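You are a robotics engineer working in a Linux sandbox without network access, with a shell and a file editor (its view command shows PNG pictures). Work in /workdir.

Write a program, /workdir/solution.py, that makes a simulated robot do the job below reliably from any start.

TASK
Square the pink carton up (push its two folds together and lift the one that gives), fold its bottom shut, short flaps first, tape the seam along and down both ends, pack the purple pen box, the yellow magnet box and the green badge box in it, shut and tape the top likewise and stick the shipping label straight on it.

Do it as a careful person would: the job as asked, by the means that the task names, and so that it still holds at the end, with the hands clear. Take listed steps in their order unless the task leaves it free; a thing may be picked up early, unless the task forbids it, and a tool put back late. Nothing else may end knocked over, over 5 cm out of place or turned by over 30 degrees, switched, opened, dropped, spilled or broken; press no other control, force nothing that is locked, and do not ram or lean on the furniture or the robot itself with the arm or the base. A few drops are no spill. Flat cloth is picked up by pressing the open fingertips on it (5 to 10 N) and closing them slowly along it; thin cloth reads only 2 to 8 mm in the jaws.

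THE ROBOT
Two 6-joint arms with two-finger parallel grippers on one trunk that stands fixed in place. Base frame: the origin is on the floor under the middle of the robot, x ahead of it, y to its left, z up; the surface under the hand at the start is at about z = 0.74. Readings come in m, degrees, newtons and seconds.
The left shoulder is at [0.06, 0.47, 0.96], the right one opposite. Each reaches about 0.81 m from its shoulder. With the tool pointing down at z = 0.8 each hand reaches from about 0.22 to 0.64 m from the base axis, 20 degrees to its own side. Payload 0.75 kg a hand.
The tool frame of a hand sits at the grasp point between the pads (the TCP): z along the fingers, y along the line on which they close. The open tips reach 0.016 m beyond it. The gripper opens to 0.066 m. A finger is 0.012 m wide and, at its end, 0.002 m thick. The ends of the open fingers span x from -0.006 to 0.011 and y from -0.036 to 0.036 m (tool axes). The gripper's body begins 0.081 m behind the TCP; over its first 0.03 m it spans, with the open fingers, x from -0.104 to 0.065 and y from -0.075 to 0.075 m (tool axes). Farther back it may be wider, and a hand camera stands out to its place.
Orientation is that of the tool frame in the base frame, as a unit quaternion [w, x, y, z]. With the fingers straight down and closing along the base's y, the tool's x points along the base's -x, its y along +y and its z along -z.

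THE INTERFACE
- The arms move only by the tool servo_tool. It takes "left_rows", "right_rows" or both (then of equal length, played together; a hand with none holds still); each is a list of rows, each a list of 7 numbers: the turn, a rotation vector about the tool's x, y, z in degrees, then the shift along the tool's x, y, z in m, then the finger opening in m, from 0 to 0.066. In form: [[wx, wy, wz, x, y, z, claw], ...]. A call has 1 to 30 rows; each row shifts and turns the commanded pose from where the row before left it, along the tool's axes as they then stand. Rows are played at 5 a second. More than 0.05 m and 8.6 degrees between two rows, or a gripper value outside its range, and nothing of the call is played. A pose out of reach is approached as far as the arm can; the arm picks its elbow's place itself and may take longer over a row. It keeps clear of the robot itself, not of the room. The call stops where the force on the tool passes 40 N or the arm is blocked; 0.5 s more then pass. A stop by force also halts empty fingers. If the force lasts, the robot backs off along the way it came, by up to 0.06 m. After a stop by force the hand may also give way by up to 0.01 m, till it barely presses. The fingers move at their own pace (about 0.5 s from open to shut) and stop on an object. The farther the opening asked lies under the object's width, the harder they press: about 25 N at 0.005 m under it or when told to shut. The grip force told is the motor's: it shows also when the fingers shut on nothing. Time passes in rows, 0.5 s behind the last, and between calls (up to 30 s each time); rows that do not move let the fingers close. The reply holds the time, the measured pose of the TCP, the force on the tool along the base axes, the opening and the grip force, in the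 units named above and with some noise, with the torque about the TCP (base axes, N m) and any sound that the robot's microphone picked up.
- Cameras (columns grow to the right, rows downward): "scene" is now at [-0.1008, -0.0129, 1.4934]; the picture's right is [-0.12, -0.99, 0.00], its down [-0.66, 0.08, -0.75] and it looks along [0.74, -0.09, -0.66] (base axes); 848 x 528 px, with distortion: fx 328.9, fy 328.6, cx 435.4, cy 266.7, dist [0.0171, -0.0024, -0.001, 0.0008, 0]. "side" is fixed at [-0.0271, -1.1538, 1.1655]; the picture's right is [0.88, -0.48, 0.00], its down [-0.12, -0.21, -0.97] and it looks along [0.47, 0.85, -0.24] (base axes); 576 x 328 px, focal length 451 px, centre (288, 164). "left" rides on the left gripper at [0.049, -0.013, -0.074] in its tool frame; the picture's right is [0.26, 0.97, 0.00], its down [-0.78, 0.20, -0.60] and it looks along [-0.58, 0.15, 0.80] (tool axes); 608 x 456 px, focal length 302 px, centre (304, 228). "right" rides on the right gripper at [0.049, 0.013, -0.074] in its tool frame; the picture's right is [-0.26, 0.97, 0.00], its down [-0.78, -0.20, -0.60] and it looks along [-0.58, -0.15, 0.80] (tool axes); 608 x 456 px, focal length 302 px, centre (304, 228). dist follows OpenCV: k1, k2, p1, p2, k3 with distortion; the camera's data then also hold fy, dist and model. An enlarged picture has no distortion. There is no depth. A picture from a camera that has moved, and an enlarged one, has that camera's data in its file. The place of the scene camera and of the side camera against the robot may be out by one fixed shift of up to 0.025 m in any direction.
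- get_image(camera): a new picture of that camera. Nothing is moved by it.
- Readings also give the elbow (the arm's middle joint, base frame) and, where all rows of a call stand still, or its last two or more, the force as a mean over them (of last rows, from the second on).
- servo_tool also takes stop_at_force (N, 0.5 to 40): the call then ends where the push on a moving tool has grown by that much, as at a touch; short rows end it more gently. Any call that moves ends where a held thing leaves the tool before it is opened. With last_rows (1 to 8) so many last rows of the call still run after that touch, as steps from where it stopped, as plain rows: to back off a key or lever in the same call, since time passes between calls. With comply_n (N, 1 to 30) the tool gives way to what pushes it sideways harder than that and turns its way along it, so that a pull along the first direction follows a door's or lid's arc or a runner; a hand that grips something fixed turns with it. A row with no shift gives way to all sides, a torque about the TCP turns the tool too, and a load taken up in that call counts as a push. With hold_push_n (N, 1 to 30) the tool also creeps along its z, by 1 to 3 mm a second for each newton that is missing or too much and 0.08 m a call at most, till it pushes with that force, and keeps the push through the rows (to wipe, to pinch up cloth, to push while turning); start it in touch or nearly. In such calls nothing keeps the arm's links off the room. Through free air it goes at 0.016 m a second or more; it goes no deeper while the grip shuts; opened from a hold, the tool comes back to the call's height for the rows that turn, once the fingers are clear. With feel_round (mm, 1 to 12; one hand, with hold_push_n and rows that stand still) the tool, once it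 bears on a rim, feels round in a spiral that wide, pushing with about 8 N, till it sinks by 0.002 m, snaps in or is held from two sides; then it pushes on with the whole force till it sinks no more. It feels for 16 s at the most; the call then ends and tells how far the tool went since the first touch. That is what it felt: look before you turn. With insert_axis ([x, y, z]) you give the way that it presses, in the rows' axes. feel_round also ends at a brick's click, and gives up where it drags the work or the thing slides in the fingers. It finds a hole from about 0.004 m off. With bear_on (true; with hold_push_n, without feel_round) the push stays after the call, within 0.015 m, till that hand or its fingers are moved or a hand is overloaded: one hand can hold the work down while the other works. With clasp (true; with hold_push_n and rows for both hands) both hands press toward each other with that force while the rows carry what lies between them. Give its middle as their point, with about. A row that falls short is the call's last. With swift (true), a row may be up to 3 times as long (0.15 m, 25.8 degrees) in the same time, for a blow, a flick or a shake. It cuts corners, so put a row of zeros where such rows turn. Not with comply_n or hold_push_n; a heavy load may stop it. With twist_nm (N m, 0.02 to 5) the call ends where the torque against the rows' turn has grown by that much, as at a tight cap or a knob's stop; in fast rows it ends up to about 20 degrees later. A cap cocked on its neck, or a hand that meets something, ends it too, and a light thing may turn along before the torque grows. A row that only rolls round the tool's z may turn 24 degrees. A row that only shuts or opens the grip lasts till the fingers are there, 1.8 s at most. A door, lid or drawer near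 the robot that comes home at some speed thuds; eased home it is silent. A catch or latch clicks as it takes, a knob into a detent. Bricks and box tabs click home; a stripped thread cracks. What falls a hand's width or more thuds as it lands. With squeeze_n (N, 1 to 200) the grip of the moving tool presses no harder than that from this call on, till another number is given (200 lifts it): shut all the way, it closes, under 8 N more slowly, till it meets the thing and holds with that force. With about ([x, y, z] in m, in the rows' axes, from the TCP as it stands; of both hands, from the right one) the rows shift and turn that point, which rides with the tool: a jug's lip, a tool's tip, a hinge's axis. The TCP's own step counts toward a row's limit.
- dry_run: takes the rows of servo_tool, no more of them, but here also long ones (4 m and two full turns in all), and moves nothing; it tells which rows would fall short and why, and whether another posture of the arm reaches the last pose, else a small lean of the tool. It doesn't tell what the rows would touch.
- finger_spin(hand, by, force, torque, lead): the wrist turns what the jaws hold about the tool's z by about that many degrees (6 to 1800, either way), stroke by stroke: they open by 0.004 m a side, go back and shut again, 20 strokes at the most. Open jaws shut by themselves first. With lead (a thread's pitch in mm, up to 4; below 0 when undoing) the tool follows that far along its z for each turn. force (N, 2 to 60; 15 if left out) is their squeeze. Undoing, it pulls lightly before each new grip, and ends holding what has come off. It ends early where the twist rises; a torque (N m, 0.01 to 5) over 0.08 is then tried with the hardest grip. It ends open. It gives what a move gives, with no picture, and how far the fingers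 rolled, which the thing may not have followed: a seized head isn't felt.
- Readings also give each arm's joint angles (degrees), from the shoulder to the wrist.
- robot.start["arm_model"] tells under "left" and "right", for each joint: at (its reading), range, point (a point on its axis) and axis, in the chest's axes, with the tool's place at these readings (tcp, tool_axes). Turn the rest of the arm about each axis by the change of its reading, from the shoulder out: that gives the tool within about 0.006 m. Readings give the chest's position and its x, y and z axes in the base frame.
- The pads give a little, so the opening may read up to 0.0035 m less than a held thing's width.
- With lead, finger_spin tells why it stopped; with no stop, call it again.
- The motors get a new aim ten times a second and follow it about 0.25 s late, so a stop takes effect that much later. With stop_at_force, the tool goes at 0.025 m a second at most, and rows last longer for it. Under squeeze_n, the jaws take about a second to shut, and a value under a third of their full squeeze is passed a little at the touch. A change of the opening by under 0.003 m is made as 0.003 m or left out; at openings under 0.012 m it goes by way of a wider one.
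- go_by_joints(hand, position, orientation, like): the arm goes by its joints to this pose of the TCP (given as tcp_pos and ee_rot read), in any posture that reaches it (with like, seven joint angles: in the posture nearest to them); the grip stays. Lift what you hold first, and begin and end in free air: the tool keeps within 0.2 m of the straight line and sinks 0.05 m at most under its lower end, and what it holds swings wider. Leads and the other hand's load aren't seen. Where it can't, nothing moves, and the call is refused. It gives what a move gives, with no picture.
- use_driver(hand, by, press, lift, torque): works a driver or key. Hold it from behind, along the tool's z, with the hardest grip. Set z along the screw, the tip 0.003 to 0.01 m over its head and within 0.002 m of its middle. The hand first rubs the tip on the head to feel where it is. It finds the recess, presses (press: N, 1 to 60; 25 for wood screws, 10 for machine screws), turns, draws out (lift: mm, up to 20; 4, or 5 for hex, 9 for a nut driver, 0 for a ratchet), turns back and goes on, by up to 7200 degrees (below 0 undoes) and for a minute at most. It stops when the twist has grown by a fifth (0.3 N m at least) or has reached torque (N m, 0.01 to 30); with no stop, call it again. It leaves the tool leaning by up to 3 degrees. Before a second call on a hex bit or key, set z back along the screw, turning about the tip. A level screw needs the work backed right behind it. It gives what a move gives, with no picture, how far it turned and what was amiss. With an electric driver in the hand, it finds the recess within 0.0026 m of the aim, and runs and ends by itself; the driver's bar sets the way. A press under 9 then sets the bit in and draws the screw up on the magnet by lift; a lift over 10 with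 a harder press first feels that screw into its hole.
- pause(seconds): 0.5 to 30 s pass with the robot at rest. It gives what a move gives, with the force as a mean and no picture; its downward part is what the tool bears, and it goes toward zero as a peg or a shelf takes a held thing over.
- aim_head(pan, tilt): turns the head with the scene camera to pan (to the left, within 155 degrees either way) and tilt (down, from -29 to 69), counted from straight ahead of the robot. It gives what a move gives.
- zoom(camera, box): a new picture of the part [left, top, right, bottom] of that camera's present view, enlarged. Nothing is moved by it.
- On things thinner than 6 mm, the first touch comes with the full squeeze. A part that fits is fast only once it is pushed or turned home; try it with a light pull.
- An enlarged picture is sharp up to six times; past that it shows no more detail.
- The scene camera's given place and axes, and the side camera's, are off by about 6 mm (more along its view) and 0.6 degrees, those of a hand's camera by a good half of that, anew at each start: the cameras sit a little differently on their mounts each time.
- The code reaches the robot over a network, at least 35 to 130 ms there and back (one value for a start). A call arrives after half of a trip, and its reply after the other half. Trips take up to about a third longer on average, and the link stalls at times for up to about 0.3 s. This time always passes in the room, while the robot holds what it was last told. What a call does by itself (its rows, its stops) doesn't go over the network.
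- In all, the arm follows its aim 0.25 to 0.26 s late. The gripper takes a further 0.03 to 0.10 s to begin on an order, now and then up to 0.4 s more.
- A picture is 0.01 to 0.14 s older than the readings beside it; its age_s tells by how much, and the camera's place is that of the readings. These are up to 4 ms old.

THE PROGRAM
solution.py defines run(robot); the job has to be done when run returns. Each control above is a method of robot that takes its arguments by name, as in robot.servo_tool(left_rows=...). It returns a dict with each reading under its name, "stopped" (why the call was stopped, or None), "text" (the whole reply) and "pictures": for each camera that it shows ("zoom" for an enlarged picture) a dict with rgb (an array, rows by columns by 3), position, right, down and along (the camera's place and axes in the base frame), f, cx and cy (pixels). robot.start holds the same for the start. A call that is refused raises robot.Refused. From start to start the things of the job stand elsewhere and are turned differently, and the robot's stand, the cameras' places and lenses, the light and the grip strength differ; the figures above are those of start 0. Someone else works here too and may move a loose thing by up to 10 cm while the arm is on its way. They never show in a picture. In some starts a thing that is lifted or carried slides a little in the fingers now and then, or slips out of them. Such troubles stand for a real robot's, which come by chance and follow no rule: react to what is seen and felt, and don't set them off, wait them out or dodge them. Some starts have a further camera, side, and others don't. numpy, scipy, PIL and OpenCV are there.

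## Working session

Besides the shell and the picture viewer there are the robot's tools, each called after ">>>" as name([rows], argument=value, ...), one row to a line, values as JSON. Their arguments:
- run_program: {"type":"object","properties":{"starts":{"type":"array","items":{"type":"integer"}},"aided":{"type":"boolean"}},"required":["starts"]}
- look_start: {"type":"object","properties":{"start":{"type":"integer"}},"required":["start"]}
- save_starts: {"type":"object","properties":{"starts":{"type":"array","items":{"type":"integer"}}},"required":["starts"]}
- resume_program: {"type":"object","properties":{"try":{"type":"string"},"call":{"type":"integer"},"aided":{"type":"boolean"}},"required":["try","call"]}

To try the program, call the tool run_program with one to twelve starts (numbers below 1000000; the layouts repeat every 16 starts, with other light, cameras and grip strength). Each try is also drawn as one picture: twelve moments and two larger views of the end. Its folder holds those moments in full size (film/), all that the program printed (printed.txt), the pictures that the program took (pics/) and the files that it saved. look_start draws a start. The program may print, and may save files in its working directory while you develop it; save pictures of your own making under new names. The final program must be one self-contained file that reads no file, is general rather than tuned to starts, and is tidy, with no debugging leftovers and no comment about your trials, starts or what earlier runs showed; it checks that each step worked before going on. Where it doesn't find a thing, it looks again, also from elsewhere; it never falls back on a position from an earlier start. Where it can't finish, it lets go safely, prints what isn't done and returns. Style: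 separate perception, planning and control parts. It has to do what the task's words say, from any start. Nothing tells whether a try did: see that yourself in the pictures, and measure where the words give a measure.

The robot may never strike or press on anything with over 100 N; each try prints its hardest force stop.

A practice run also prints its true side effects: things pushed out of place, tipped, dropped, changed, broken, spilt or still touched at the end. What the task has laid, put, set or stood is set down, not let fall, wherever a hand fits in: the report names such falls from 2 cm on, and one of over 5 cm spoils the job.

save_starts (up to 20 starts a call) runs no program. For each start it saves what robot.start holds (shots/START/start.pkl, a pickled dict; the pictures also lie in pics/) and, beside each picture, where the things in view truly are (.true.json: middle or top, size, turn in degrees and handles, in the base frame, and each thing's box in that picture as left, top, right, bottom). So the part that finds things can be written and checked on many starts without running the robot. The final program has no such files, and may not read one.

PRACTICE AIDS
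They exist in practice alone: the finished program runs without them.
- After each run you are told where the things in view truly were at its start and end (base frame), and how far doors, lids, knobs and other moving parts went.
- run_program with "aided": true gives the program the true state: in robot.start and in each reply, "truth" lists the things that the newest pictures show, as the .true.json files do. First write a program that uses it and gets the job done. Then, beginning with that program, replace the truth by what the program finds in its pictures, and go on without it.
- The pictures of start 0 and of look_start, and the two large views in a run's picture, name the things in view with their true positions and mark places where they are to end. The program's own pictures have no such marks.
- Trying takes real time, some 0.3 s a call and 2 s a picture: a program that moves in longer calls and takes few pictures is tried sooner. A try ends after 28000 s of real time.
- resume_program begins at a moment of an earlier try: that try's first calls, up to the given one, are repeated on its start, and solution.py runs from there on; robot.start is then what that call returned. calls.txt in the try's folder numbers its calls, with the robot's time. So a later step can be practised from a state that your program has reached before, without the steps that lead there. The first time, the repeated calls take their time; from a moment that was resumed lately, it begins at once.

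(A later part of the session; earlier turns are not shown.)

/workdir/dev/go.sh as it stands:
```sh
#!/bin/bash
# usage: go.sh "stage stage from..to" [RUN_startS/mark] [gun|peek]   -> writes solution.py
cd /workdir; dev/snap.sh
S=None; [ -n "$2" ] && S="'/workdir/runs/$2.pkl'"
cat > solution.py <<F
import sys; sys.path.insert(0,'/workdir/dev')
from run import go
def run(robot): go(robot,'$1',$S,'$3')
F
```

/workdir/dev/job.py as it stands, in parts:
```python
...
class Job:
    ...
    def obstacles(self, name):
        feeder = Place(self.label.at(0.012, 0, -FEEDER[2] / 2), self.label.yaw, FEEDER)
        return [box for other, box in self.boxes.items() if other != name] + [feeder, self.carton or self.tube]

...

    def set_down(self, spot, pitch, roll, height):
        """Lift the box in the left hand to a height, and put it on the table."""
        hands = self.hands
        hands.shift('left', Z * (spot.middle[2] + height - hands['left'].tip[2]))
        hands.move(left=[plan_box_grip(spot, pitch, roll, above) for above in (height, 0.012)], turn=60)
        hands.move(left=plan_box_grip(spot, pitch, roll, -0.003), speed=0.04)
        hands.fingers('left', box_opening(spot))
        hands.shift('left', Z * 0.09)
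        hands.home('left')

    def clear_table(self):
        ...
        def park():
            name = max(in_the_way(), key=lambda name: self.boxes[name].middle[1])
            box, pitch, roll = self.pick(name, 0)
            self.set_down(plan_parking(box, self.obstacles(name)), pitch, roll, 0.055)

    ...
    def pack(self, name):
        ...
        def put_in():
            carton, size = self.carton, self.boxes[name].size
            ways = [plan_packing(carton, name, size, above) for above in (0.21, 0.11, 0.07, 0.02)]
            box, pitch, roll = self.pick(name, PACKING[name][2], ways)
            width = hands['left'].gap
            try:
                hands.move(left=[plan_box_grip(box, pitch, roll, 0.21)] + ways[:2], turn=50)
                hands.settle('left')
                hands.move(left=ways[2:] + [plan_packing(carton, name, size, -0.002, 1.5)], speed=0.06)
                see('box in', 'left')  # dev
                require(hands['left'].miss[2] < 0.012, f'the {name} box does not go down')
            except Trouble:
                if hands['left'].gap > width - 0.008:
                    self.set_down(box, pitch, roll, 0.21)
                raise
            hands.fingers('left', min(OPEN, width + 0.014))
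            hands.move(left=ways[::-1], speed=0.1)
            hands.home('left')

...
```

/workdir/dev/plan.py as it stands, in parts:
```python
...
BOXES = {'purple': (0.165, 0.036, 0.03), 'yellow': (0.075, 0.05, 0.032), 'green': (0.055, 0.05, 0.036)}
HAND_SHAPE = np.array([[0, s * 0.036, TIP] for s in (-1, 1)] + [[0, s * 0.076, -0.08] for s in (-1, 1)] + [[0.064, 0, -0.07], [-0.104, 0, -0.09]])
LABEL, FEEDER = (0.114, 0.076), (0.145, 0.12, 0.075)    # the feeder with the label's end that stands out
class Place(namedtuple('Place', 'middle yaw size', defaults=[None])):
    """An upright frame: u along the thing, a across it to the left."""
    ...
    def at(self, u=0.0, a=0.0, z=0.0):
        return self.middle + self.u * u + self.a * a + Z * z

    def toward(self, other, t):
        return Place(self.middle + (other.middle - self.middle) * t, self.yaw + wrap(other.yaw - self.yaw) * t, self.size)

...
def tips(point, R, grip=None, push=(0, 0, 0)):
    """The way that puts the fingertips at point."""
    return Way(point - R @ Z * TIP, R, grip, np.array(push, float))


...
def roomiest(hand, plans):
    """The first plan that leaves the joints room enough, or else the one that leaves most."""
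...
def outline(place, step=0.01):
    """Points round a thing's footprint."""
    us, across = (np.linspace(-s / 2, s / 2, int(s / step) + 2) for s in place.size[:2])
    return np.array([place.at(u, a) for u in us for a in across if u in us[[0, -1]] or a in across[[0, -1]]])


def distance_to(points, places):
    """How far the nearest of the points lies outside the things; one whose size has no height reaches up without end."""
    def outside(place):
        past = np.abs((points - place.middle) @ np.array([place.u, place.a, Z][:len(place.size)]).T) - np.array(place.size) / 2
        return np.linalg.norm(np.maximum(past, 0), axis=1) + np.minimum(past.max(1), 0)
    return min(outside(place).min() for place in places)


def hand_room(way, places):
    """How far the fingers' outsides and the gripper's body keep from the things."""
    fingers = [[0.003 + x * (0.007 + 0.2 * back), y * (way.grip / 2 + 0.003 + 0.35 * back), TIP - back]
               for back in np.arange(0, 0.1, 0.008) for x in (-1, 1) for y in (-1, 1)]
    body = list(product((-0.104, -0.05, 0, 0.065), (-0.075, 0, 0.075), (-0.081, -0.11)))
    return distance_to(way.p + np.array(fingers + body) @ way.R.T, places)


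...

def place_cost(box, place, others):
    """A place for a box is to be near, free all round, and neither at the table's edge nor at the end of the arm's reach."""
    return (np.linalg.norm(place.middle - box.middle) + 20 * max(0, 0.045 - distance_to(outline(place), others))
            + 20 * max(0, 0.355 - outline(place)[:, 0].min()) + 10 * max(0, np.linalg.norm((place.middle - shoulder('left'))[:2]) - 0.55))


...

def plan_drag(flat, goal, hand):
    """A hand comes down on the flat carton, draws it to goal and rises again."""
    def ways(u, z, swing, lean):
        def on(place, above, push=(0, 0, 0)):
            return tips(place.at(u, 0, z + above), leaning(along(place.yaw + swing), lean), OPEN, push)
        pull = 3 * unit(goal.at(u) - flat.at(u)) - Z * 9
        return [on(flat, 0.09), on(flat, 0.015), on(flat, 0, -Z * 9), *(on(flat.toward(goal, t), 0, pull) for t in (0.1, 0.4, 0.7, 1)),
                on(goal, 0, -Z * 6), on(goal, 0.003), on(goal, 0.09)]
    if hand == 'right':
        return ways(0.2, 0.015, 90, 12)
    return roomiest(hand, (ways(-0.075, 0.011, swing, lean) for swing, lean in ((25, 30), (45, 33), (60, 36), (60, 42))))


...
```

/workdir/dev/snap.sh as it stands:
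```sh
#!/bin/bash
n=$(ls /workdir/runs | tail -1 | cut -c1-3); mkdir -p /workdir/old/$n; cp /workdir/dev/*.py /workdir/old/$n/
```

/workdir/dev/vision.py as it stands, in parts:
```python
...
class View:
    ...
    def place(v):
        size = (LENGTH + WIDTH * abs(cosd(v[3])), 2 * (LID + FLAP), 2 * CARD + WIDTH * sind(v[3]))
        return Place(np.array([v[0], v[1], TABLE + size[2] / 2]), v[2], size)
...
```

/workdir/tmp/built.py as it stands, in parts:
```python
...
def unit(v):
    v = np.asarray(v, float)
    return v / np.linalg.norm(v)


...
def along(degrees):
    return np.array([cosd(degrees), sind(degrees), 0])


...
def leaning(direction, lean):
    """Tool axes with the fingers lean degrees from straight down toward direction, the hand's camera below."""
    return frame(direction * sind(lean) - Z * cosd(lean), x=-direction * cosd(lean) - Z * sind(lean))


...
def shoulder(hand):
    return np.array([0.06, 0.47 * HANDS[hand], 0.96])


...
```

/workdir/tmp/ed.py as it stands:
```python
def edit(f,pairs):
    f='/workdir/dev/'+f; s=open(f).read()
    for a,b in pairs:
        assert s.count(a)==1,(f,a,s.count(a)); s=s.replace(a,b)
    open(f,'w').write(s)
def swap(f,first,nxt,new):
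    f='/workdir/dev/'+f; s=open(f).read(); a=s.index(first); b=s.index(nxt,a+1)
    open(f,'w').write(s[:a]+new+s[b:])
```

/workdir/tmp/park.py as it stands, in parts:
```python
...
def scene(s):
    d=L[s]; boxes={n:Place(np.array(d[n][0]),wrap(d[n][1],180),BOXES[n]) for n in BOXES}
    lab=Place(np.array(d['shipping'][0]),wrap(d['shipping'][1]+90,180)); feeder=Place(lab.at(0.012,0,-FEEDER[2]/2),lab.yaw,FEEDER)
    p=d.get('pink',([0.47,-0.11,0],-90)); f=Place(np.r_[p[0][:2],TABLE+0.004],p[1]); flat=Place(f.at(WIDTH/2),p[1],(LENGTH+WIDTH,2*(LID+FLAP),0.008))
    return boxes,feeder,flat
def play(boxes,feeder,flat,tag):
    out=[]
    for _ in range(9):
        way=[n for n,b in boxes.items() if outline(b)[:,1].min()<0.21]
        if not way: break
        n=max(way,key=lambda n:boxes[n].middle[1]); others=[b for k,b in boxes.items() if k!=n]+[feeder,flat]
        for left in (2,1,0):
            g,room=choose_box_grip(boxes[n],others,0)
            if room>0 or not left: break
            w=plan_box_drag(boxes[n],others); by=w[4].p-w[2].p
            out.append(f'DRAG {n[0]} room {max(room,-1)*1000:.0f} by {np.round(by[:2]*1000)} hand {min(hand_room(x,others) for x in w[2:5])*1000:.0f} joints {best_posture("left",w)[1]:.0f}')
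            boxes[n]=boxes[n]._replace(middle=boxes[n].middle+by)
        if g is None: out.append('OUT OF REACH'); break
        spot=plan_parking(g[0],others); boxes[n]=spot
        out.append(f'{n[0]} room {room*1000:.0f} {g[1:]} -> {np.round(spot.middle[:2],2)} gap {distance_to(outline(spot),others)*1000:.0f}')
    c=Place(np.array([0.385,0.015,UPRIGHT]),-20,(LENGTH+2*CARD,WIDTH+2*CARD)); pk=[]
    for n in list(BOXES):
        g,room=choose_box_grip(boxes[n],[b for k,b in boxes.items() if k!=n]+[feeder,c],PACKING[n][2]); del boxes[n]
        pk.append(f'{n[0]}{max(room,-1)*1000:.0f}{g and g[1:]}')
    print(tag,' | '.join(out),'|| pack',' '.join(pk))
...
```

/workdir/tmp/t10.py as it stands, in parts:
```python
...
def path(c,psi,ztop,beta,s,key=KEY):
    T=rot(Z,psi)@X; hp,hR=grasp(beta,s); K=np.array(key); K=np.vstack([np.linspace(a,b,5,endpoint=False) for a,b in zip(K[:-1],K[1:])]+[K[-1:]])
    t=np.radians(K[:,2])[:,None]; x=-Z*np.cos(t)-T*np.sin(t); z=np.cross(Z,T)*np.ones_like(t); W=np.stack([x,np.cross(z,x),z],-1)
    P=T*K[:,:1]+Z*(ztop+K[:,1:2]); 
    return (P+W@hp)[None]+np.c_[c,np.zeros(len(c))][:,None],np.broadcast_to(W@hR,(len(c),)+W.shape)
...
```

```bash
cd /workdir; cat > tmp/e3.py <<'E'
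import sys; sys.path.insert(0,'tmp')
from ed import edit,swap
swap('plan.py','def place_cost(','def plan_drag(','''def best_place(box, places, others, lift):
    """Near, free all round and on the way there, and neither at the table's edge nor at the end of the left arm's reach."""
    def cost(place):
        gaps = [distance_to(outline(box.toward(place, t)) + Z * (lift + 0.004 - box.size[2] / 2), others) for t in np.linspace(0, 1, 11)]
        far = np.linalg.norm((place.middle - shoulder('left'))[:2])
        return (np.linalg.norm(place.middle - box.middle) + 20 * max(0, 0.045 - distance_to(outline(place), others))
                + 200 * max(0, min(0.015, gaps[0]) - min(gaps)) + 20 * max(0, 0.355 - outline(place)[:, 0].min()) + 10 * max(0, far - 0.55))
    return min(places, key=cost)


def plan_parking(box, others):
    """The best place to the left of the work."""
    places = [Place(np.array([x, y, box.middle[2]]), -15, box.size) for x in np.arange(0.38, 0.6, 0.02) for y in np.arange(0.27, 0.43, 0.025)]
    return best_place(box, places, others, BOX_LIFT)


def plan_box_drag(box, others):
    """The left fingertips come down on a box that is hemmed in, and draw it to a better place."""
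    def ways(toward, lean):
        def on(place, above, push=(0, 0, 0)):
            return tips(place.at(z=box.size[2] / 2 + above), leaning(along(toward), lean), 0.018, push)
        pull = 2.5 * unit(goal.middle - box.middle) - Z * 7
        return [on(box, 0.09), on(box, 0.015), on(box, 0, -Z * 7), on(box.toward(goal, 0.15), 0, pull), on(goal, 0, pull),
                on(goal, 0, -Z * 5), on(goal, 0.003), on(goal, 0.09)]

    shifts = (along(toward) * far for toward in range(0, 360, 15) for far in (0.03, 0.05, 0.08, 0.11))
    goal = best_place(box, [box._replace(middle=box.middle + shift) for shift in shifts], others, 0)
    plans = [ways(box.yaw + swing, lean) for lean in (0, 12, 24, 36) for swing in range(0, 360, 45)]
    return roomiest('left', sorted(plans, key=lambda plan: -min(0.01, *(hand_room(way, others) for way in plan[2:5]))))


''')
edit('plan.py',[
("HAND_SHAPE = np","BOX_LIFT = 0.055                             # takes a box over the others\nHAND_SHAPE = np"),
('''    return np.array([place.at(u, a) for u in us for a in across if u in us[[0, -1]] or a in across[[0, -1]]])''',
 '''    return place.middle + np.array([*product(us, across[[0, -1]]), *product(us[[0, -1]], across)]) @ [place.u, place.a]'''),
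])
edit('job.py',[("pitch, roll, 0.055)","pitch, roll, BOX_LIFT)")])
E
python3 tmp/e3.py; cat >> tmp/park.py <<'E'
    if len(sys.argv)>1:
        rng=np.random.default_rng(1); k=0
        while k<int(sys.argv[1]):
            s=rng.integers(16); b,f,fl=scene(s); n=list(BOXES)[rng.integers(3)]
            b[n]=b[n]._replace(middle=b[n].middle+along(rng.uniform(0,360))*rng.uniform(.03,.1))
            others=[x for m,x in b.items() if m!=n]+[f,fl._replace(size=fl.size[:2])]
            if not 0.002<distance_to(outline(b[n]),others)<0.02 or outline(b[n])[:,0].min()<0.3: continue
            k+=1; play(b,f,fl,f'{s}{n[0]}{np.round(b[n].middle[:2],2)}')
E
python3 tmp/park.py 40 | cut -c1-250
```

```text
0 p room 62 (0, 0) -> [0.44 0.27] gap 112 | y room 69 (0, 0) -> [0.42 0.37] gap 48 | g room 40 (0, 0) -> [0.54 0.35] gap 55 || pack p28(5, 0) y64(-7, 0) g87(12, 0)
1 p room 5 (16, 0) -> [0.52 0.35] gap 48 | y room 64 (0, 0) -> [0.4  0.27] gap 61 || pack p34(5, 0) y54(-7, 0) g53(12, 0)
2 p room 36 (0, 0) -> [0.52 0.3 ] gap 62 | y room 48 (0, 0) -> [0.4  0.42] gap 55 | g room 18 (0, 0) -> [0.58 0.37] gap 45 || pack p24(5, 0) y77(-7, 0) g106(12, 0)
3 p room 50 (0, 0) -> [0.44 0.27] gap 131 | g room 32 (0, 0) -> [0.5  0.35] gap 45 | y room 26 (0, 0) -> [0.4 0.4] gap 45 || pack p24(5, 0) y64(-7, 0) g125(12, 0)
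4 p room 32 (0, 0) -> [0.5  0.27] gap 73 | g room 37 (0, 0) -> [0.56 0.35] gap 45 | y room 76 (0, 0) -> [0.4 0.4] gap 53 || pack p24(5, 0) y68(-7, 0) g112(12, 0)
5 p room 32 (0, 0) -> [0.52 0.37] gap 45 | y room 26 (0, 0) -> [0.54 0.3 ] gap 20 || pack p6(5, 0) y40(-7, 0) g103(12, 0)
6 p room 30 (0, 0) -> [0.44 0.4 ] gap 65 | g room 63 (0, 0) -> [0.58 0.35] gap 38 || pack p62(5, 0) y25(-7, 0) g74(12, 0)
7 p room 37 (0, 0) -> [0.46 0.27] gap 47 | g room 42 (8, 0) -> [0.5  0.37] gap 64 | y room 40 (0, 0) -> [0.4  0.42] gap 45 || pack p41(5, 0) y64(-7, 0) g104(12, 0)
8 y room 34 (0, 0) -> [0.56 0.27] gap 88 | p room 80 (0, 0) -> [0.44 0.4 ] gap 55 | g room 16 (16, 0) -> [0.44 0.27] gap 51 || pack p55(5, 0) y29(-7, 0) g87(12, 0)
9 p room 37 (0, 0) -> [0.54 0.27] gap 51 | g room 52 (0, 0) -> [0.4  0.35] gap 45 | y room 44 (0, 0) -> [0.52 0.37] gap 45 || pack p28(5, 0) y70(-7, 0) g149(12, 0)
10 p room 10 (0, 0) -> [0.46 0.35] gap 49 | y room 36 (0, 0) -> [0.52 0.42] gap 45 || pack p25(5, 0) y74(-7, 0) g55(12, 0)
11 p room 24 (0, 0) -> [0.48 0.27] gap 63 | g room 40 (0, 0) -> [0.54 0.35] gap 45 | y room 54 (0, 0) -> [0.4 0.4] gap 57 || pack p24(5, 0) y64(-7, 0) g84(12, 0)
12 p room 37 (0, 0) -> [0.52 0.27] gap 51 | y room 26 (0, 0) -> [0.4 0.4] gap 55 | g room 13 (0, 0) -> [0.58 0.35] gap 45 || pack p24(5, 0) y77(-7, 0) g75(12, 0)
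13 p room 37 (0, 0) -> [0.46 0.32] gap 51 | y room 35 (0, 0) -> [0.44 0.42] gap 48 | g room 12 (0, 0) -> [0.4  0.27] gap 21 || pack p5(-3, 0) y82(-7, 0) g78(12, 0)
14 g room 26 (0, 0) -> [0.54 0.27] gap 51 | p room 69 (0, 0) -> [0.44 0.4 ] gap 55 | y room 53 (0, 0) -> [0.4  0.27] gap 70 || pack p65(5, 0) y65(-7, 0) g60(12, 0)
15 p room 37 (0, 0) -> [0.46 0.27] gap 51 | y room 24 (0, 0) -> [0.44 0.37] gap 48 | g room 11 (8, 0) -> [0.52 0.35] gap 19 || pack p24(5, 0) y47(-7, 0) g93(12, 0)
116 DRAG p room -15 by [-40.  69.] hand 11 joints 15 | p room 46 (0, 0) -> [0.56 0.27] gap 75 | g room 37 (0, 0) -> [0.4  0.27] gap 45 | y room 76 (0, 0) -> [0.4  0.37] gap 47 || pack p49(5, 0) y27(-7, 0) g78(12, 0)
0.774341344833374
4g[0.39 0.12] p room 32 (0, 0) -> [0.5  0.27] gap 73 | g room 9 (0, 0) -> [0.48 0.37] gap 48 | y room 76 (0, 0) -> [0.58 0.35] gap 38 || pack p26(5, 0) y66(-7, 0) g132(12, 0)
0p[0.35 0.24] p room 62 (0, 0) -> [0.44 0.27] gap 112 | y room 69 (0, 0) -> [0.42 0.37] gap 48 | g room 40 (0, 0) -> [0.54 0.35] gap 55 || pack p28(5, 0) y64(-7, 0) g87(12, 0)
5p[0.51 0.22] p room 37 (0, 0) -> [0.58 0.35] gap 45 | y room 26 (0, 0) -> [0.42 0.42] gap 54 || pack p66(5, 0) y47(-7, 0) g103(12, 0)
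10g[0.49 0.2 ] g room 16 (0, 0) -> [0.48 0.27] gap 70 | p room 10 (0, 0) -> [0.46 0.37] gap 48 | y room 36 (0, 0) -> [0.58 0.42] gap 36 || pack p29(5, 0) y91(-7, 0) g63(12, 0)
9p[0.6  0.25] p room 37 (0, 0) -> [0.56 0.27] gap 67 | g room 60 (0, 0) -> [0.4  0.27] gap 45 | y room 44 (0, 0) -> [0.4  0.37] gap 47 || pack p47(5, 0) y27(-7, 0) g78(12, 0)
4p[0.51 0.18] p room 22 (0, 0) -> [0.5  0.27] gap 73 | g room 37 (0, 0) -> [0.56 0.35] gap 45 | y room 76 (0, 0) -> [0.4 0.4] gap 53 || pack p24(5, 0) y68(-7, 0) g112(12, 0)
12g[0.47 0.15] p room 37 (0, 0) -> [0.52 0.27] gap 51 | g room 56 (0, 0) -> [0.5  0.37] gap 48 | y room 66 (0, 0) -> [0.4  0.42] gap 45 || pack p26(5, 0) y64(-7, 0) g124(12, 0)
2g[0.53 0.15] p room 5 (0, 0) -> [0.52 0.3 ] gap 62 | g room 5 (8, 0) -> [0.52 0.4 ] gap 54 | y room 108 (0, 0) -> [0.4  0.42] gap 55 || pack p31(5, 0) y64(-7, 0) g121(12, 0)
11g[0.42 0.1 ] p room 41 (0, 0) -> [0.48 0.27] gap 76 | DRAG y room -2 by [ 0. 80.] hand 25 joints 34 | y room 58 (0, 0) -> [0.46 0.37] gap 48 | g room 22 (0, 0) -> [0.58 0.35] gap 55 || pack p28(5, 0) y64(-7, 0) g83(12, 0)
15g[0.44 0.06] p room 37 (0, 0) -> [0.46 0.27] gap 51 | DRAG y room -5 by [  0. 110.] hand 19 joints 25 | y room 73 (0, 0) -> [0.44 0.37] gap 48 | g room 12 (0, 0) -> [0.56 0.37] gap 51 || pack p28(5, 0) y64(-7, 0) g113(12, 0)
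7g[0.51 0.16] p room 36 (0, 0) -> [0.46 0.27] gap 44 | g room 32 (0, 0) -> [0.52 0.35] gap 45 | y room 40 (0, 0) -> [0.4 0.4] gap 62 || pack p24(5, 0) y64(-7, 0) g82(12, 0)
6y[0.48 0.24] y room 3 (0, 0) -> [0.48 0.27] gap 45 | p room 37 (0, 0) -> [0.44 0.4 ] gap 67 | g room 63 (0, 0) -> [0.38 0.32] gap 45 || pack p23(5, 0) y25(-7, 0) g119(12, 0)
4p[0.51 0.18] p room 18 (0, 0) -> [0.52 0.27] gap 74 | g room 37 (0, 0) -> [0.5  0.37] gap 48 | y room 76 (0, 0) -> [0.4  0.42] gap 45 || pack p26(5, 0) y64(-7, 0) g132(12, 0)
8g[0.48 0.09] y room 34 (0, 0) -> [0.56 0.27] gap 88 | p room 19 (0, 0) -> [0.44 0.4 ] gap 55 | g room 30 (0, 0) -> [0.44 0.27] gap 51 || pack p55(5, 0) y29(-7, 0) g87(12, 0)
1p[0.47 0.14] p room 18 (0, 0) -> [0.52 0.35] gap 48 | y room 64 (0, 0) -> [0.4  0.27] gap 61 || pack p34(5, 0) y54(-7, 0) g53(12, 0)
14y[0.39 0.09] g room 26 (0, 0) -> [0.54 0.27] gap 51 | p room 24 (0, 0) -> [0.44 0.4 ] gap 55 | y room 85 (0, 0) -> [0.4  0.27] gap 70 || pack p65(5, 0) y65(-7, 0) g60(12, 0)
4y[0.37 0.08] p room 32 (0, 0) -> [0.5  0.27] gap 73 | g room 11 (0, 0) -> [0.56 0.35] gap 45 | y room 73 (0, 0) -> [0.4 0.4] gap 53 || pack p24(5, 0) y68(-7, 0) g112(12, 0)
14g[0.49 0.24] g room 34 (0, 0) -> [0.54 0.27] gap 51 | p room 69 (0, 0) -> [0.44 0.4 ] gap 55 | y room 53 (0, 0) -> [0.4  0.27] gap 70 || pack p65(5, 0) y65(-7, 0) g60(12, 0)
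14g[0.47 0.18] p room 31 (0, 0) -> [0.44 0.3 ] gap 47 | g room 40 (0, 0) -> [0.5  0.37] gap 45 | y room 53 (0, 0) -> [0.4  0.42] gap 45 || pack p24(5, 0) y64(-7, 0) g101(12, 0)
0g[0.47 0.05] p room 62 (0, 0) -> [0.44 0.27] gap 112 | y room 69 (0, 0) -> [0.42 0.37] gap 48 | g room 9 (8, 0) -> [0.54 0.35] gap 55 || pack p28(5, 0) y64(-7, 0) g87(12, 0)
7g[0.43 0.1 ] p room 37 (0, 0) -> [0.46 0.27] gap 47 | g room 12 (0, 0) -> [0.52 0.35] gap 45 | y room 40 (0, 0) -> [0.4 0.4] gap 62 || pack p24(5, 0) y64(-7, 0) g82(12, 0)
9y[0.37 0.15] p room 37 (0, 0) -> [0.54 0.27] gap 51 | g room 25 (0, 0) -> [0.4  0.35] gap 45 | y room 82 (0, 0) -> [0.52 0.37] gap 45 || pack p28(5, 0) y70(-7, 0) g149(12, 0)
14p[0.39 0.15] g room 39 (0, 0) -> [0.5  0.27] gap 49 | p room 23 (0, 0) -> [0.48 0.37] gap 48 | y room 53 (0, 0) -> [0.4 0.3] gap 38 || pack p29(5, 0) y64(-7, 0) g63(12, 0)
1y[0.43 0.15] y room 38 (0, 0) -> [0.42 0.27] gap 48 | p room 5 (16, 0) -> [0.52 0.35] gap 48 || pack p34(5, 0) y37(-7, 0) g53(12, 0)
7g[0.54 0.05] p room 37 (0, 0) -> [0.46 0.27] gap 47 | g room 19 (24, 0) -> [0.46 0.37] gap 54 | y room 40 (0, 0) -> [0.58 0.35] gap 57 || pack p31(5, 0) y38(-7, 0) g112(12, 0)
10p[0.42 0.2 ] DRAG p room -6 by [ 15. -26.] hand 13 joints 31 | p room 12 (0, 0) -> [0.46 0.35] gap 49 | y room 36 (0, 0) -> [0.52 0.42] gap 45 || pack p25(5, 0) y74(-7, 0) g55(12, 0)
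9p[0.45 0.22] DRAG p room -8 by [48. 13.] hand 11 joints 29 | p room 35 (0, 0) -> [0.54 0.27] gap 51 | g room 52 (0, 0) -> [0.4  0.35] gap 45 | y room 44 (0, 0) -> [0.52 0.37] gap 45 || pack p28(5, 0) y70(-7, 0) g149(12, 0)
0g[0.51 0.06] p room 62 (0, 0) -> [0.44 0.27] gap 112 | y room 69 (0, 0) -> [0.42 0.37] gap 48 | g room 16 (16, 0) -> [0.54 0.35] gap 55 || pack p28(5, 0) y64(-7, 0) g87(12, 0)
11g[0.47 0.18] p room 3 (0, 0) -> [0.5  0.27] gap 47 | g room 33 (0, 0) -> [0.56 0.35] gap 45 | y room 54 (0, 0) -> [0.4 0.4] gap 53 || pack p24(5, 0) y68(-7, 0) g81(12, 0)
9y[0.36 0.05] p room 37 (0, 0) -> [0.54 0.27] gap 51 | g room 52 (0, 0) -> [0.4  0.35] gap 45 | y room 9 (0, 0) -> [0.52 0.37] gap 45 || pack p28(5, 0) y70(-7, 0) g149(12, 0)
13g[0.43 0.14] p room 37 (0, 0) -> [0.46 0.32] gap 51 | g room 29 (0, 0) -> [0.52 0.4 ] gap 45 | y room 35 (0, 0) -> [0.4  0.42] gap 38 || pack p24(5, 0) y64(-7, 0) g93(12, 0)
15g[0.44 0.13] DRAG p room -3 by [ 0. 50.] hand 19 joints 31 | p room 40 (0, 0) -> [0.46 0.27] gap 51 | g room 25 (0, 0) -> [0.52 0.35] gap 45 | y room 41 (0, 0) -> [0.4 0.4] gap 62 || pack p24(5, 0) y64(-7, 0) g93(12, 0)
1y[0.42 0.12] y room 38 (0, 0) -> [0.42 0.27] gap 48 | p room 5 (16, 0) -> [0.52 0.35] gap 48 || pack p34(5, 0) y37(-7, 0) g53(12, 0)
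2g[0.51 0.15] p room 7 (0, 0) -> [0.52 0.3 ] gap 62 | g room 9 (16, 0) -> [0.52 0.4 ] gap 54 | y room 108 (0, 0) -> [0.4  0.42] gap 55 || pack p31(5, 0) y64(-7, 0) g121(12, 0)
9p[0.46 0.19] g room 3 (0, 0) -> [0.4  0.37] gap 65 | p room 41 (0, 0) -> [0.54 0.27] gap 54 | y room 44 (0, 0) -> [0.52 0.37] gap 48 || pack p28(5, 0) y77(-7, 0) g173(12, 0)
0p[0.39 0.19] p room 26 (0, 0) -> [0.44 0.27] gap 112 | y room 69 (0, 0) -> [0.42 0.37] gap 48 | g room 40 (0, 0) -> [0.54 0.35] gap 55 || pack p28(5, 0) y64(-7, 0) g87(12, 0)
3y[0.35 0.11] p room 18 (0, 0) -> [0.44 0.27] gap 130 | y room 79 (0, 0) -> [0.42 0.37] gap 48 | g room 40 (0, 0) -> [0.54 0.35] gap 55 || pack p28(5, 0) y64(-7, 0) g108(12, 0)
9y[0.36 0.14] p room 37 (0, 0) -> [0.54 0.27] gap 51 | g room 30 (0, 0) -> [0.4  0.35] gap 45 | y room 89 (0, 0) -> [0.52 0.37] gap 45 || pack p28(5, 0) y70(-7, 0) g149(12, 0)
2g[0.52 0.1 ] p room 36 (0, 0) -> [0.52 0.3 ] gap 62 | y room 82 (0, 0) -> [0.4  0.42] gap 55 | g room 17 (8, 0) -> [0.52 0.4 ] gap 54 || pack p31(5, 0) y64(-7, 0) g121(12, 0)
15p[0.54 0.21] DRAG p room -8 by [-8. 29.] hand 10 joints 20 | p room 16 (0, 0) -> [0.54 0.27] gap 51 | y room 24 (0, 0) -> [0.4  0.37] gap 45 | g room 11 (8, 0) -> [0.52 0.37] gap 48 || pack p26(5, 0) y64(-7, 0) g113(12, 0)
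```

```bash
cd /workdir; cat > tmp/e4.py <<'E'
import sys; sys.path.insert(0,'tmp')
from ed import edit,swap
swap('plan.py','def best_place(','def plan_box_drag(','''def place_cost(box, others, place, lift=0.0):
    """A box's new place is to be near, free all round and on the way there, and neither at the table's edge nor far from the left arm."""
    gaps = [distance_to(outline(box.toward(place, t)) + Z * (lift + 0.004 - box.size[2] / 2), others) for t in np.linspace(0, 1, 11)]
    far = np.linalg.norm((place.middle - shoulder('left'))[:2])
    return (np.linalg.norm(place.middle - box.middle) + 4 * lift + 20 * max(0, 0.045 - distance_to(outline(place), others))
            + 200 * max(0, min(0.015, gaps[0]) - min(gaps)) + 20 * max(0, 0.355 - outline(place)[:, 0].min()) + 10 * max(0, far - 0.55))


def plan_parking(box, others):
    """The best place to the left of the work, and how high to carry the box: over the other boxes, or over the feeder too."""
    places = [Place(np.array([x, y, box.middle[2]]), -15, box.size) for x in np.arange(0.38, 0.6, 0.02) for y in np.arange(0.27, 0.43, 0.025)]
    return min(product(places, (0.055, 0.095)), key=lambda option: place_cost(box, others, *option))


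''')
edit('plan.py',[
("BOX_LIFT = 0.055                             # takes a box over the others\n",""),
("    goal = best_place(box, [box._replace(middle=box.middle + shift) for shift in shifts], others, 0)",
 "    goal = min((box._replace(middle=box.middle + shift) for shift in shifts), key=partial(place_cost, box, others))"),
])
edit('job.py',[("self.set_down(plan_parking(box, self.obstacles(name)), pitch, roll, BOX_LIFT)","self.set_down(*plan_parking(box, self.obstacles(name)), pitch, roll)"),
("def set_down(self, spot, pitch, roll, height):","def set_down(self, spot, height, pitch, roll):"),
("self.set_down(box, pitch, roll, 0.21)","self.set_down(box, 0.21, pitch, roll)")])
E
python3 tmp/e4.py; sed -i 's/spot=plan_parking(g\[0\],others);/spot,lift=plan_parking(g[0],others);/; s/ gap {distance_to/ lift {lift} gap {distance_to/' tmp/park.py; python3 tmp/park.py | cut -c1-250; cat dev/log.sh; grep -n "def \|^class" dev/lab.py
```

```text
0 p room 62 (0, 0) -> [0.44 0.27] lift 0.055 gap 112 | y room 69 (0, 0) -> [0.42 0.37] lift 0.055 gap 48 | g room 40 (0, 0) -> [0.54 0.35] lift 0.055 gap 55 || pack p28(5, 0) y64(-7, 0) g87(12, 0)
1 p room 5 (16, 0) -> [0.52 0.35] lift 0.055 gap 48 | y room 64 (0, 0) -> [0.4  0.27] lift 0.055 gap 61 || pack p34(5, 0) y54(-7, 0) g53(12, 0)
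2 p room 36 (0, 0) -> [0.52 0.3 ] lift 0.055 gap 62 | y room 48 (0, 0) -> [0.4  0.42] lift 0.055 gap 55 | g room 18 (0, 0) -> [0.58 0.37] lift 0.055 gap 45 || pack p24(5, 0) y77(-7, 0) g106(12, 0)
3 p room 50 (0, 0) -> [0.44 0.27] lift 0.055 gap 131 | g room 32 (0, 0) -> [0.5  0.35] lift 0.055 gap 45 | y room 26 (0, 0) -> [0.4 0.4] lift 0.055 gap 45 || pack p24(5, 0) y64(-7, 0) g125(12, 0)
4 p room 32 (0, 0) -> [0.5  0.27] lift 0.055 gap 73 | g room 37 (0, 0) -> [0.56 0.35] lift 0.055 gap 45 | y room 76 (0, 0) -> [0.4 0.4] lift 0.055 gap 53 || pack p24(5, 0) y68(-7, 0) g112(12, 0)
5 p room 32 (0, 0) -> [0.52 0.37] lift 0.055 gap 45 | y room 26 (0, 0) -> [0.56 0.27] lift 0.095 gap 43 || pack p31(5, 0) y25(-7, 0) g103(12, 0)
6 p room 30 (0, 0) -> [0.44 0.4 ] lift 0.055 gap 65 | g room 63 (0, 0) -> [0.58 0.35] lift 0.055 gap 38 || pack p62(5, 0) y25(-7, 0) g74(12, 0)
7 p room 37 (0, 0) -> [0.46 0.27] lift 0.055 gap 47 | g room 42 (8, 0) -> [0.5  0.37] lift 0.055 gap 64 | y room 40 (0, 0) -> [0.4  0.42] lift 0.055 gap 45 || pack p41(5, 0) y64(-7, 0) g104(12, 0)
8 y room 34 (0, 0) -> [0.56 0.27] lift 0.055 gap 88 | p room 80 (0, 0) -> [0.44 0.4 ] lift 0.055 gap 55 | g room 16 (16, 0) -> [0.44 0.27] lift 0.055 gap 51 || pack p55(5, 0) y29(-7, 0) g87(12, 0)
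9 p room 37 (0, 0) -> [0.54 0.27] lift 0.055 gap 51 | g room 52 (0, 0) -> [0.4  0.35] lift 0.055 gap 45 | y room 44 (0, 0) -> [0.52 0.37] lift 0.055 gap 45 || pack p28(5, 0) y70(-7, 0) g149(12, 0)
10 p room 10 (0, 0) -> [0.46 0.35] lift 0.055 gap 49 | y room 36 (0, 0) -> [0.52 0.42] lift 0.055 gap 45 || pack p25(5, 0) y74(-7, 0) g55(12, 0)
11 p room 24 (0, 0) -> [0.48 0.27] lift 0.055 gap 63 | g room 40 (0, 0) -> [0.54 0.35] lift 0.055 gap 45 | y room 54 (0, 0) -> [0.4 0.4] lift 0.055 gap 57 || pack p24(5, 0) y64(-7, 0) g84(12, 0)
12 p room 37 (0, 0) -> [0.52 0.27] lift 0.055 gap 51 | y room 26 (0, 0) -> [0.4 0.4] lift 0.055 gap 55 | g room 13 (0, 0) -> [0.58 0.35] lift 0.055 gap 45 || pack p24(5, 0) y77(-7, 0) g75(12, 0)
13 p room 37 (0, 0) -> [0.46 0.32] lift 0.055 gap 51 | y room 35 (0, 0) -> [0.44 0.42] lift 0.055 gap 48 | g room 12 (0, 0) -> [0.56 0.4 ] lift 0.095 gap 55 || pack p28(5, 0) y64(-7, 0) g93(12, 0)
14 g room 26 (0, 0) -> [0.54 0.27] lift 0.055 gap 51 | p room 69 (0, 0) -> [0.44 0.4 ] lift 0.055 gap 55 | y room 53 (0, 0) -> [0.4  0.27] lift 0.055 gap 70 || pack p65(5, 0) y65(-7, 0) g60(12, 0)
15 p room 37 (0, 0) -> [0.46 0.27] lift 0.055 gap 51 | y room 24 (0, 0) -> [0.44 0.37] lift 0.055 gap 48 | g room 11 (8, 0) -> [0.56 0.35] lift 0.095 gap 55 || pack p28(5, 0) y64(-7, 0) g93(12, 0)
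116 DRAG p room -15 by [-40.  69.] hand 11 joints 15 | p room 46 (0, 0) -> [0.56 0.27] lift 0.055 gap 75 | g room 37 (0, 0) -> [0.4  0.27] lift 0.055 gap 45 | y room 76 (0, 0) -> [0.4  0.37] lift 0.055 gap 47 || pack p49(5, 0) y27(-7, 0) g78(12, 0)
1.1004352569580078
#!/bin/bash
# usage: log.sh RUN_startS [from-regex] [to-regex] ; GV=exclude regex
f=/workdir/runs/${1:-$(ls -t /workdir/runs | head -1)}/log.txt
if [ -n "$2" ]; then sed -n "/$2/,/${3:-zzzz}/p" $f; else cat $f; fi | grep -v "${GV:-room}" | sed "s/NOTE \['heard: //; s/'\]//" | cut -c1-${W:-140}
6:class Lab(Arms):
7:    def __init__(s,robot,state=None):
15:    def mark(s,name):
17:    def call(s,name,**kw):
24:    def pos(s,h): return s[h].p
25:    def ori(s,h): return s[h].R
26:    def show(s,tag='',hands=HANDS):
29:    def image(s,cam):
31:    def zoom(s,cam,P,half):
38:    def look(s,*a,**k): return cart.look(s,*a,**k)
```

```bash
cd /workdir; dev/go.sh "survey clear_table" ""; cat solution.py
```

```text
import sys; sys.path.insert(0,'/workdir/dev')
from run import go
def run(robot): go(robot,'survey clear_table',None,'')
```

>>> run_program(starts=[116,120,109], aided=true)

```text
start 116: the program ran to its end; ended at 151 s after 124 calls; force stops 0; side effects: none; picture: runs/145_start116/film.png
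truly, at the start (base frame, m): pink carton middle [0.41, -0.113, 0.742], turned -78.0 degrees; purple pen box middle [0.503, 0.227, 0.755], turned -177.0 degrees; pink carton inside top [0.366, -0.122, 0.828], turned -78.0 degrees; yellow magnet box middle [0.338, 0.079, 0.756], turned 107.0 degrees; green badge box middle [0.449, 0.088, 0.758], turned -108.0 degrees; shipping label middle [0.609, 0.097, 0.815], turned -92.0 degrees; pink carton left wall middle [0.403, -0.078, 0.749], turned to 2.0 degrees (shut 90.0, open 0.0); pink carton front bottom flap middle [0.318, -0.132, 0.742], turned to 0.0 degrees (shut 90.0, open 0.0); pink carton left bottom flap middle [0.315, -0.097, 0.749], turned to 0.0 degrees (shut 90.0, open 0.0); pink carton back wall middle [0.444, -0.279, 0.752], turned to 178.0 degrees (shut 90.0, open 0.0); pink carton back bottom flap middle [0.352, -0.298, 0.752], turned to 0.0 degrees (shut 90.0, open 0.0); pink carton left top flap middle [0.491, -0.06, 0.749], turned to 0.0 degrees (shut 90.0, open 0.0); pink carton front top flap middle [0.502, -0.094, 0.742], turned to 0.0 degrees (shut 90.0, open 0.0); pink carton back top flap middle [0.536, -0.26, 0.752], turned to 0.0 degrees (shut 90.0, open 0.0); label feeder middle [0.635, 0.096, 0.777], turned -92.0 degrees; teal tape gun middle [0.494, -0.516, 0.769], turned 10.0 degrees
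truly, at the end (base frame, m): pink carton middle [0.41, -0.113, 0.742], turned -78.0 degrees; purple pen box middle [0.508, 0.268, 0.755], turned 165.0 degrees; pink carton inside top [0.366, -0.122, 0.828], turned -78.0 degrees; yellow magnet box middle [0.401, 0.397, 0.756], turned 166.0 degrees; green badge box middle [0.56, 0.346, 0.758], turned -13.0 degrees; shipping label middle [0.609, 0.097, 0.815], turned -92.0 degrees; teal tape gun middle [0.494, -0.516, 0.769], turned 10.0 degrees; pink carton back bottom flap middle [0.352, -0.298, 0.752], turned to 0.0 degrees (shut 90.0, open 0.0); pink carton back wall middle [0.444, -0.279, 0.752], turned to 178.0 degrees (shut 90.0, open 0.0); pink carton back top flap middle [0.536, -0.26, 0.752], turned to 0.0 degrees (shut 90.0, open 0.0)
truly, parts that move: pink carton left wall turns from 90 (shut) to 0 (open) degrees: 2 at the start, 2 to 2 on the way, 2 at the end; pink carton front bottom flap turns from 90 (shut) to 0 (open) degrees: 0 at the start, 0 to 0 on the way, 0 at the end; pink carton left bottom flap turns from 90 (shut) to 0 (open) degrees: 0 at the start, 0 to 0 on the way, 0 at the end; pink carton back wall turns from 90 (shut) to 0 (open) degrees: 178 at the start, 178 to 178 on the way, 178 at the end; pink carton back bottom flap turns from 90 (shut) to 0 (open) degrees: 0 at the start, 0 to 0 on the way, 0 at the end; pink carton left top flap turns from 90 (shut) to 0 (open) degrees: 0 at the start, 0 to 0 on the way, 0 at the end; pink carton front top flap turns from 90 (shut) to 0 (open) degrees: 0 at the start, 0 to 0 on the way, 0 at the end; pink carton back top flap turns from 90 (shut) to 0 (open) degrees: 0 at the start, 0 to 0 on the way, 0 at the end
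Setback: stopped in row 3 (left hand): the held thing left the tool; the commanded pose is now the measured one
MARK clear_table call 124 t 151

start 120: the program ran to its end; ended at 130 s after 109 calls; force stops 0; side effects: none; picture: runs/145_start120/film.png
truly, at the start (base frame, m): pink carton middle [0.447, -0.131, 0.742], turned -60.0 degrees; purple pen box middle [0.394, 0.109, 0.755], turned -106.0 degrees; pink carton inside top [0.408, -0.154, 0.828], turned -60.0 degrees; yellow magnet box middle [0.588, 0.238, 0.756], turned 145.0 degrees; green badge box middle [0.549, 0.103, 0.758], turned 163.0 degrees; shipping label middle [0.643, 0.091, 0.815], turned -87.0 degrees; pink carton left bottom flap middle [0.351, -0.146, 0.749], turned to 0.0 degrees (shut 90.0, open 0.0); pink carton front bottom flap middle [0.366, -0.179, 0.742], turned to 0.0 degrees (shut 90.0, open 0.0); pink carton left wall middle [0.429, -0.101, 0.749], turned to 2.0 degrees (shut 90.0, open 0.0); pink carton left top flap middle [0.507, -0.056, 0.749], turned to 0.0 degrees (shut 90.0, open 0.0); pink carton front top flap middle [0.528, -0.084, 0.742], turned to 0.0 degrees (shut 90.0, open 0.0); pink carton back bottom flap middle [0.451, -0.325, 0.752], turned to 0.0 degrees (shut 90.0, open 0.0); pink carton back wall middle [0.532, -0.278, 0.752], turned to 178.0 degrees (shut 90.0, open 0.0)
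truly, at the end (base frame, m): pink carton middle [0.447, -0.131, 0.742], turned -60.0 degrees; purple pen box middle [0.442, 0.402, 0.755], turned -14.0 degrees; pink carton inside top [0.408, -0.154, 0.828], turned -60.0 degrees; yellow magnet box middle [0.564, 0.276, 0.756], turned 166.0 degrees; green badge box middle [0.448, 0.274, 0.758], turned 166.0 degrees; shipping label middle [0.643, 0.091, 0.815], turned -87.0 degrees; teal tape gun middle [0.494, -0.516, 0.769], turned 10.0 degrees; pink carton back bottom flap middle [0.451, -0.325, 0.752], turned to 0.0 degrees (shut 90.0, open 0.0); pink carton right bottom flap middle [0.472, -0.354, 0.745], turned to -0.0 degrees (shut 90.0, open 0.0); pink carton back wall middle [0.532, -0.278, 0.752], turned to 178.0 degrees (shut 90.0, open 0.0); pink carton right wall middle [0.55, -0.309, 0.745], turned to 2.0 degrees (shut 90.0, open 0.0)
truly, parts that move: pink carton left bottom flap turns from 90 (shut) to 0 (open) degrees: 0 at the start, 0 to 0 on the way, 0 at the end; pink carton front bottom flap turns from 90 (shut) to 0 (open) degrees: 0 at the start, 0 to 0 on the way, 0 at the end; pink carton left wall turns from 90 (shut) to 0 (open) degrees: 2 at the start, 2 to 2 on the way, 2 at the end; pink carton left top flap turns from 90 (shut) to 0 (open) degrees: 0 at the start, 0 to 0 on the way, 0 at the end; pink carton front top flap turns from 90 (shut) to 0 (open) degrees: 0 at the start, 0 to 0 on the way, 0 at the end; pink carton back bottom flap turns from 90 (shut) to 0 (open) degrees: 0 at the start, 0 to 0 on the way, 0 at the end; pink carton back wall turns from 90 (shut) to 0 (open) degrees: 178 at the start, 178 to 178 on the way, 178 at the end; pink carton right bottom flap turns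 from 90 (shut) to 0 (open) degrees: -0 at the start, -0 to -0 on the way, -0 at the end
MARK clear_table call 109 t 130

start 109: the program ran to its end; ended at 135 s after 109 calls; force stops 0; side effects: none; picture: runs/145_start109/film.png
truly, at the start (base frame, m): pink carton middle [0.47, -0.055, 0.742], turned -90.0 degrees; purple pen box middle [0.456, 0.25, 0.755], turned 31.0 degrees; pink carton inside top [0.425, -0.055, 0.828], turned -90.0 degrees; yellow magnet box middle [0.355, 0.136, 0.756], turned 7.0 degrees; green badge box middle [0.515, 0.128, 0.758], turned -87.0 degrees; shipping label middle [0.6, 0.17, 0.815], turned -90.0 degrees; pink carton front bottom flap middle [0.376, -0.055, 0.742], turned to 0.0 degrees (shut 90.0, open 0.0); pink carton left bottom flap middle [0.38, -0.02, 0.749], turned to 0.0 degrees (shut 90.0, open 0.0); pink carton left wall middle [0.47, -0.02, 0.749], turned to 2.0 degrees (shut 90.0, open 0.0); pink carton back bottom flap middle [0.376, -0.225, 0.752], turned to 0.0 degrees (shut 90.0, open 0.0); pink carton right bottom flap middle [0.38, -0.26, 0.745], turned to -0.0 degrees (shut 90.0, open 0.0); pink carton back wall middle [0.47, -0.225, 0.752], turned to 178.0 degrees (shut 90.0, open 0.0); pink carton right wall middle [0.47, -0.26, 0.745], turned to 2.0 degrees (shut 90.0, open 0.0); pink carton left top flap middle [0.56, -0.02, 0.749], turned to 0.0 degrees (shut 90.0, open 0.0); pink carton front top flap middle [0.564, -0.055, 0.742], turned to 0.0 degrees (shut 90.0, open 0.0); label feeder middle [0.626, 0.17, 0.777], turned -90.0 degrees
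truly, at the end (base frame, m): pink carton middle [0.47, -0.055, 0.742], turned -90.0 degrees; purple pen box middle [0.458, 0.325, 0.755], turned -14.0 degrees; pink carton inside top [0.425, -0.055, 0.828], turned -90.0 degrees; yellow magnet box middle [0.434, 0.426, 0.756], turned -14.0 degrees; green badge box middle [0.556, 0.404, 0.758], turned -105.0 degrees; shipping label middle [0.6, 0.17, 0.815], turned -90.0 degrees; teal tape gun middle [0.494, -0.466, 0.769], turned 10.0 degrees; pink carton right bottom flap middle [0.38, -0.26, 0.745], turned to -0.0 degrees (shut 90.0, open 0.0); pink carton back bottom flap middle [0.376, -0.225, 0.752], turned to 0.0 degrees (shut 90.0, open 0.0); pink carton right wall middle [0.47, -0.26, 0.745], turned to 2.0 degrees (shut 90.0, open 0.0); pink carton back wall middle [0.47, -0.225, 0.752], turned to 178.0 degrees (shut 90.0, open 0.0)
truly, parts that move: pink carton front bottom flap turns from 90 (shut) to 0 (open) degrees: 0 at the start, 0 to 0 on the way, 0 at the end; pink carton left bottom flap turns from 90 (shut) to 0 (open) degrees: 0 at the start, 0 to 0 on the way, 0 at the end; pink carton left wall turns from 90 (shut) to 0 (open) degrees: 2 at the start, 2 to 2 on the way, 2 at the end; pink carton back bottom flap turns from 90 (shut) to 0 (open) degrees: 0 at the start, 0 to 0 on the way, 0 at the end; pink carton right bottom flap turns from 90 (shut) to 0 (open) degrees: -0 at the start, -0 to -0 on the way, -0 at the end; pink carton back wall turns from 90 (shut) to 0 (open) degrees: 178 at the start, 178 to 178 on the way, 178 at the end; pink carton right wall turns from 90 (shut) to 0 (open) degrees: 2 at the start, 2 to 2 on the way, 2 at the end; pink carton left top flap turns from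 90 (shut) to 0 (open) degrees: 0 at the start, 0 to 0 on the way, 0 at the end
MARK clear_table call 109 t 135
```

```bash
cd /workdir; for s in 116; do GV=zzz W=200 dev/log.sh 145_start$s "front" | cut -c1-190; done; sed -n 70,125p runs/144_start120/calls.txt | awk '{printf "%s:%s ", $1, $4}'
```

```text
   front 0.4 label Place(middle=array([0.603, 0.099, 0.815]), yaw=-1.0052659003147255, size=None) gun Place(middle=array([ 0.642, -0.538,  0.769]), yaw=9.192752700585354, size=None)
MARK survey call 63 t 66
   room purple Place(middle=array([0.498, 0.227, 0.755]), yaw=3.1669058864221, size=[0.165, 0.036, 0.03]) 30 (0, 0)
   box purple Place(middle=array([0.498, 0.227, 0.755]), yaw=3.1669058864221142, size=[0.165, 0.036, 0.03]) again [-0. -0.  0.] 0 0 0
   box gripped   L [497 227 750] miss [-1  0 -3] F [0 0 1] gap 35.3 call 72
   room green Place(middle=array([0.445, 0.089, 0.758]), yaw=70.05697054730163, size=[0.055, 0.05, 0.036]) 35 (0, 0)
   box green Place(middle=array([0.445, 0.089, 0.758]), yaw=-109.9430294526984, size=[0.055, 0.05, 0.036]) again [-0. -0.  0.] 2 0 0
   box gripped   L [444  87 756] miss [-1 -1  0] F [0 0 2] gap 49.0 call 87
   room yellow Place(middle=array([0.334, 0.079, 0.756]), yaw=-72.9236844414639, size=[0.075, 0.05, 0.032]) 74 (0, 0)
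   box yellow Place(middle=array([0.334, 0.079, 0.756]), yaw=-72.9236844414639, size=[0.075, 0.05, 0.032]) again [-0. -0.  0.] 1 0 0
   box gripped   L [333  81 753] miss [-1  2 -1] F [0 0 2] gap 49.3 call 102
   STOP call 103 stopped in row 3 (left hand): the held thing left the tool; the commanded pose is now the measured one
Setback: stopped in row 3 (left hand): the held thing left the tool; the commanded pose is now the measured one
     true setback call 104 [ 427 -196  747] hd -78 e [-0.98 -0.2  -0.  ] th 2 
   room yellow Place(middle=array([0.329, 0.081, 0.756]), yaw=-76.1924677527676, size=[0.075, 0.05, 0.032]) 79 (0, 0)
   box yellow Place(middle=array([0.329, 0.081, 0.756]), yaw=-76.1924677527676, size=[0.075, 0.05, 0.032]) again [-0. -0.  0.] 0 0 0
   box gripped   L [328  83 754] miss [0 1 0] F [0 0 2] gap 49.3 call 117
MARK clear_table call 124 t 151
70:zoom 71:servo_tool 72:servo_tool 73:servo_tool 74:servo_tool 75:servo_tool 76:servo_tool 77:servo_tool 78:go_by_joints 79:zoom 80:go_by_joints 81:servo_tool 82:servo_tool 83:servo_tool 84:servo_tool 85:zoom 86:servo_tool 87:servo_tool 88:servo_tool 89:servo_tool 90:servo_tool 91:servo_tool 92:servo_tool 93:go_by_joints 94:zoom 95:go_by_joints 96:servo_tool 97:servo_tool 98:servo_tool 99:servo_tool 100:zoom 101:servo_tool 102:servo_tool 103:servo_tool 104:servo_tool 105:servo_tool 106:servo_tool 107:servo_tool 108:go_by_joints 109:zoom 110:zoom 111:zoom 112:go_by_joints 113:go_by_joints 114:servo_tool 115:servo_tool 116:servo_tool 117:servo_tool 118:servo_tool 119:go_by_joints 120:go_by_joints 121:zoom 122:zoom 123:go_by_joints 124:go_by_joints 125:servo_tool 
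```

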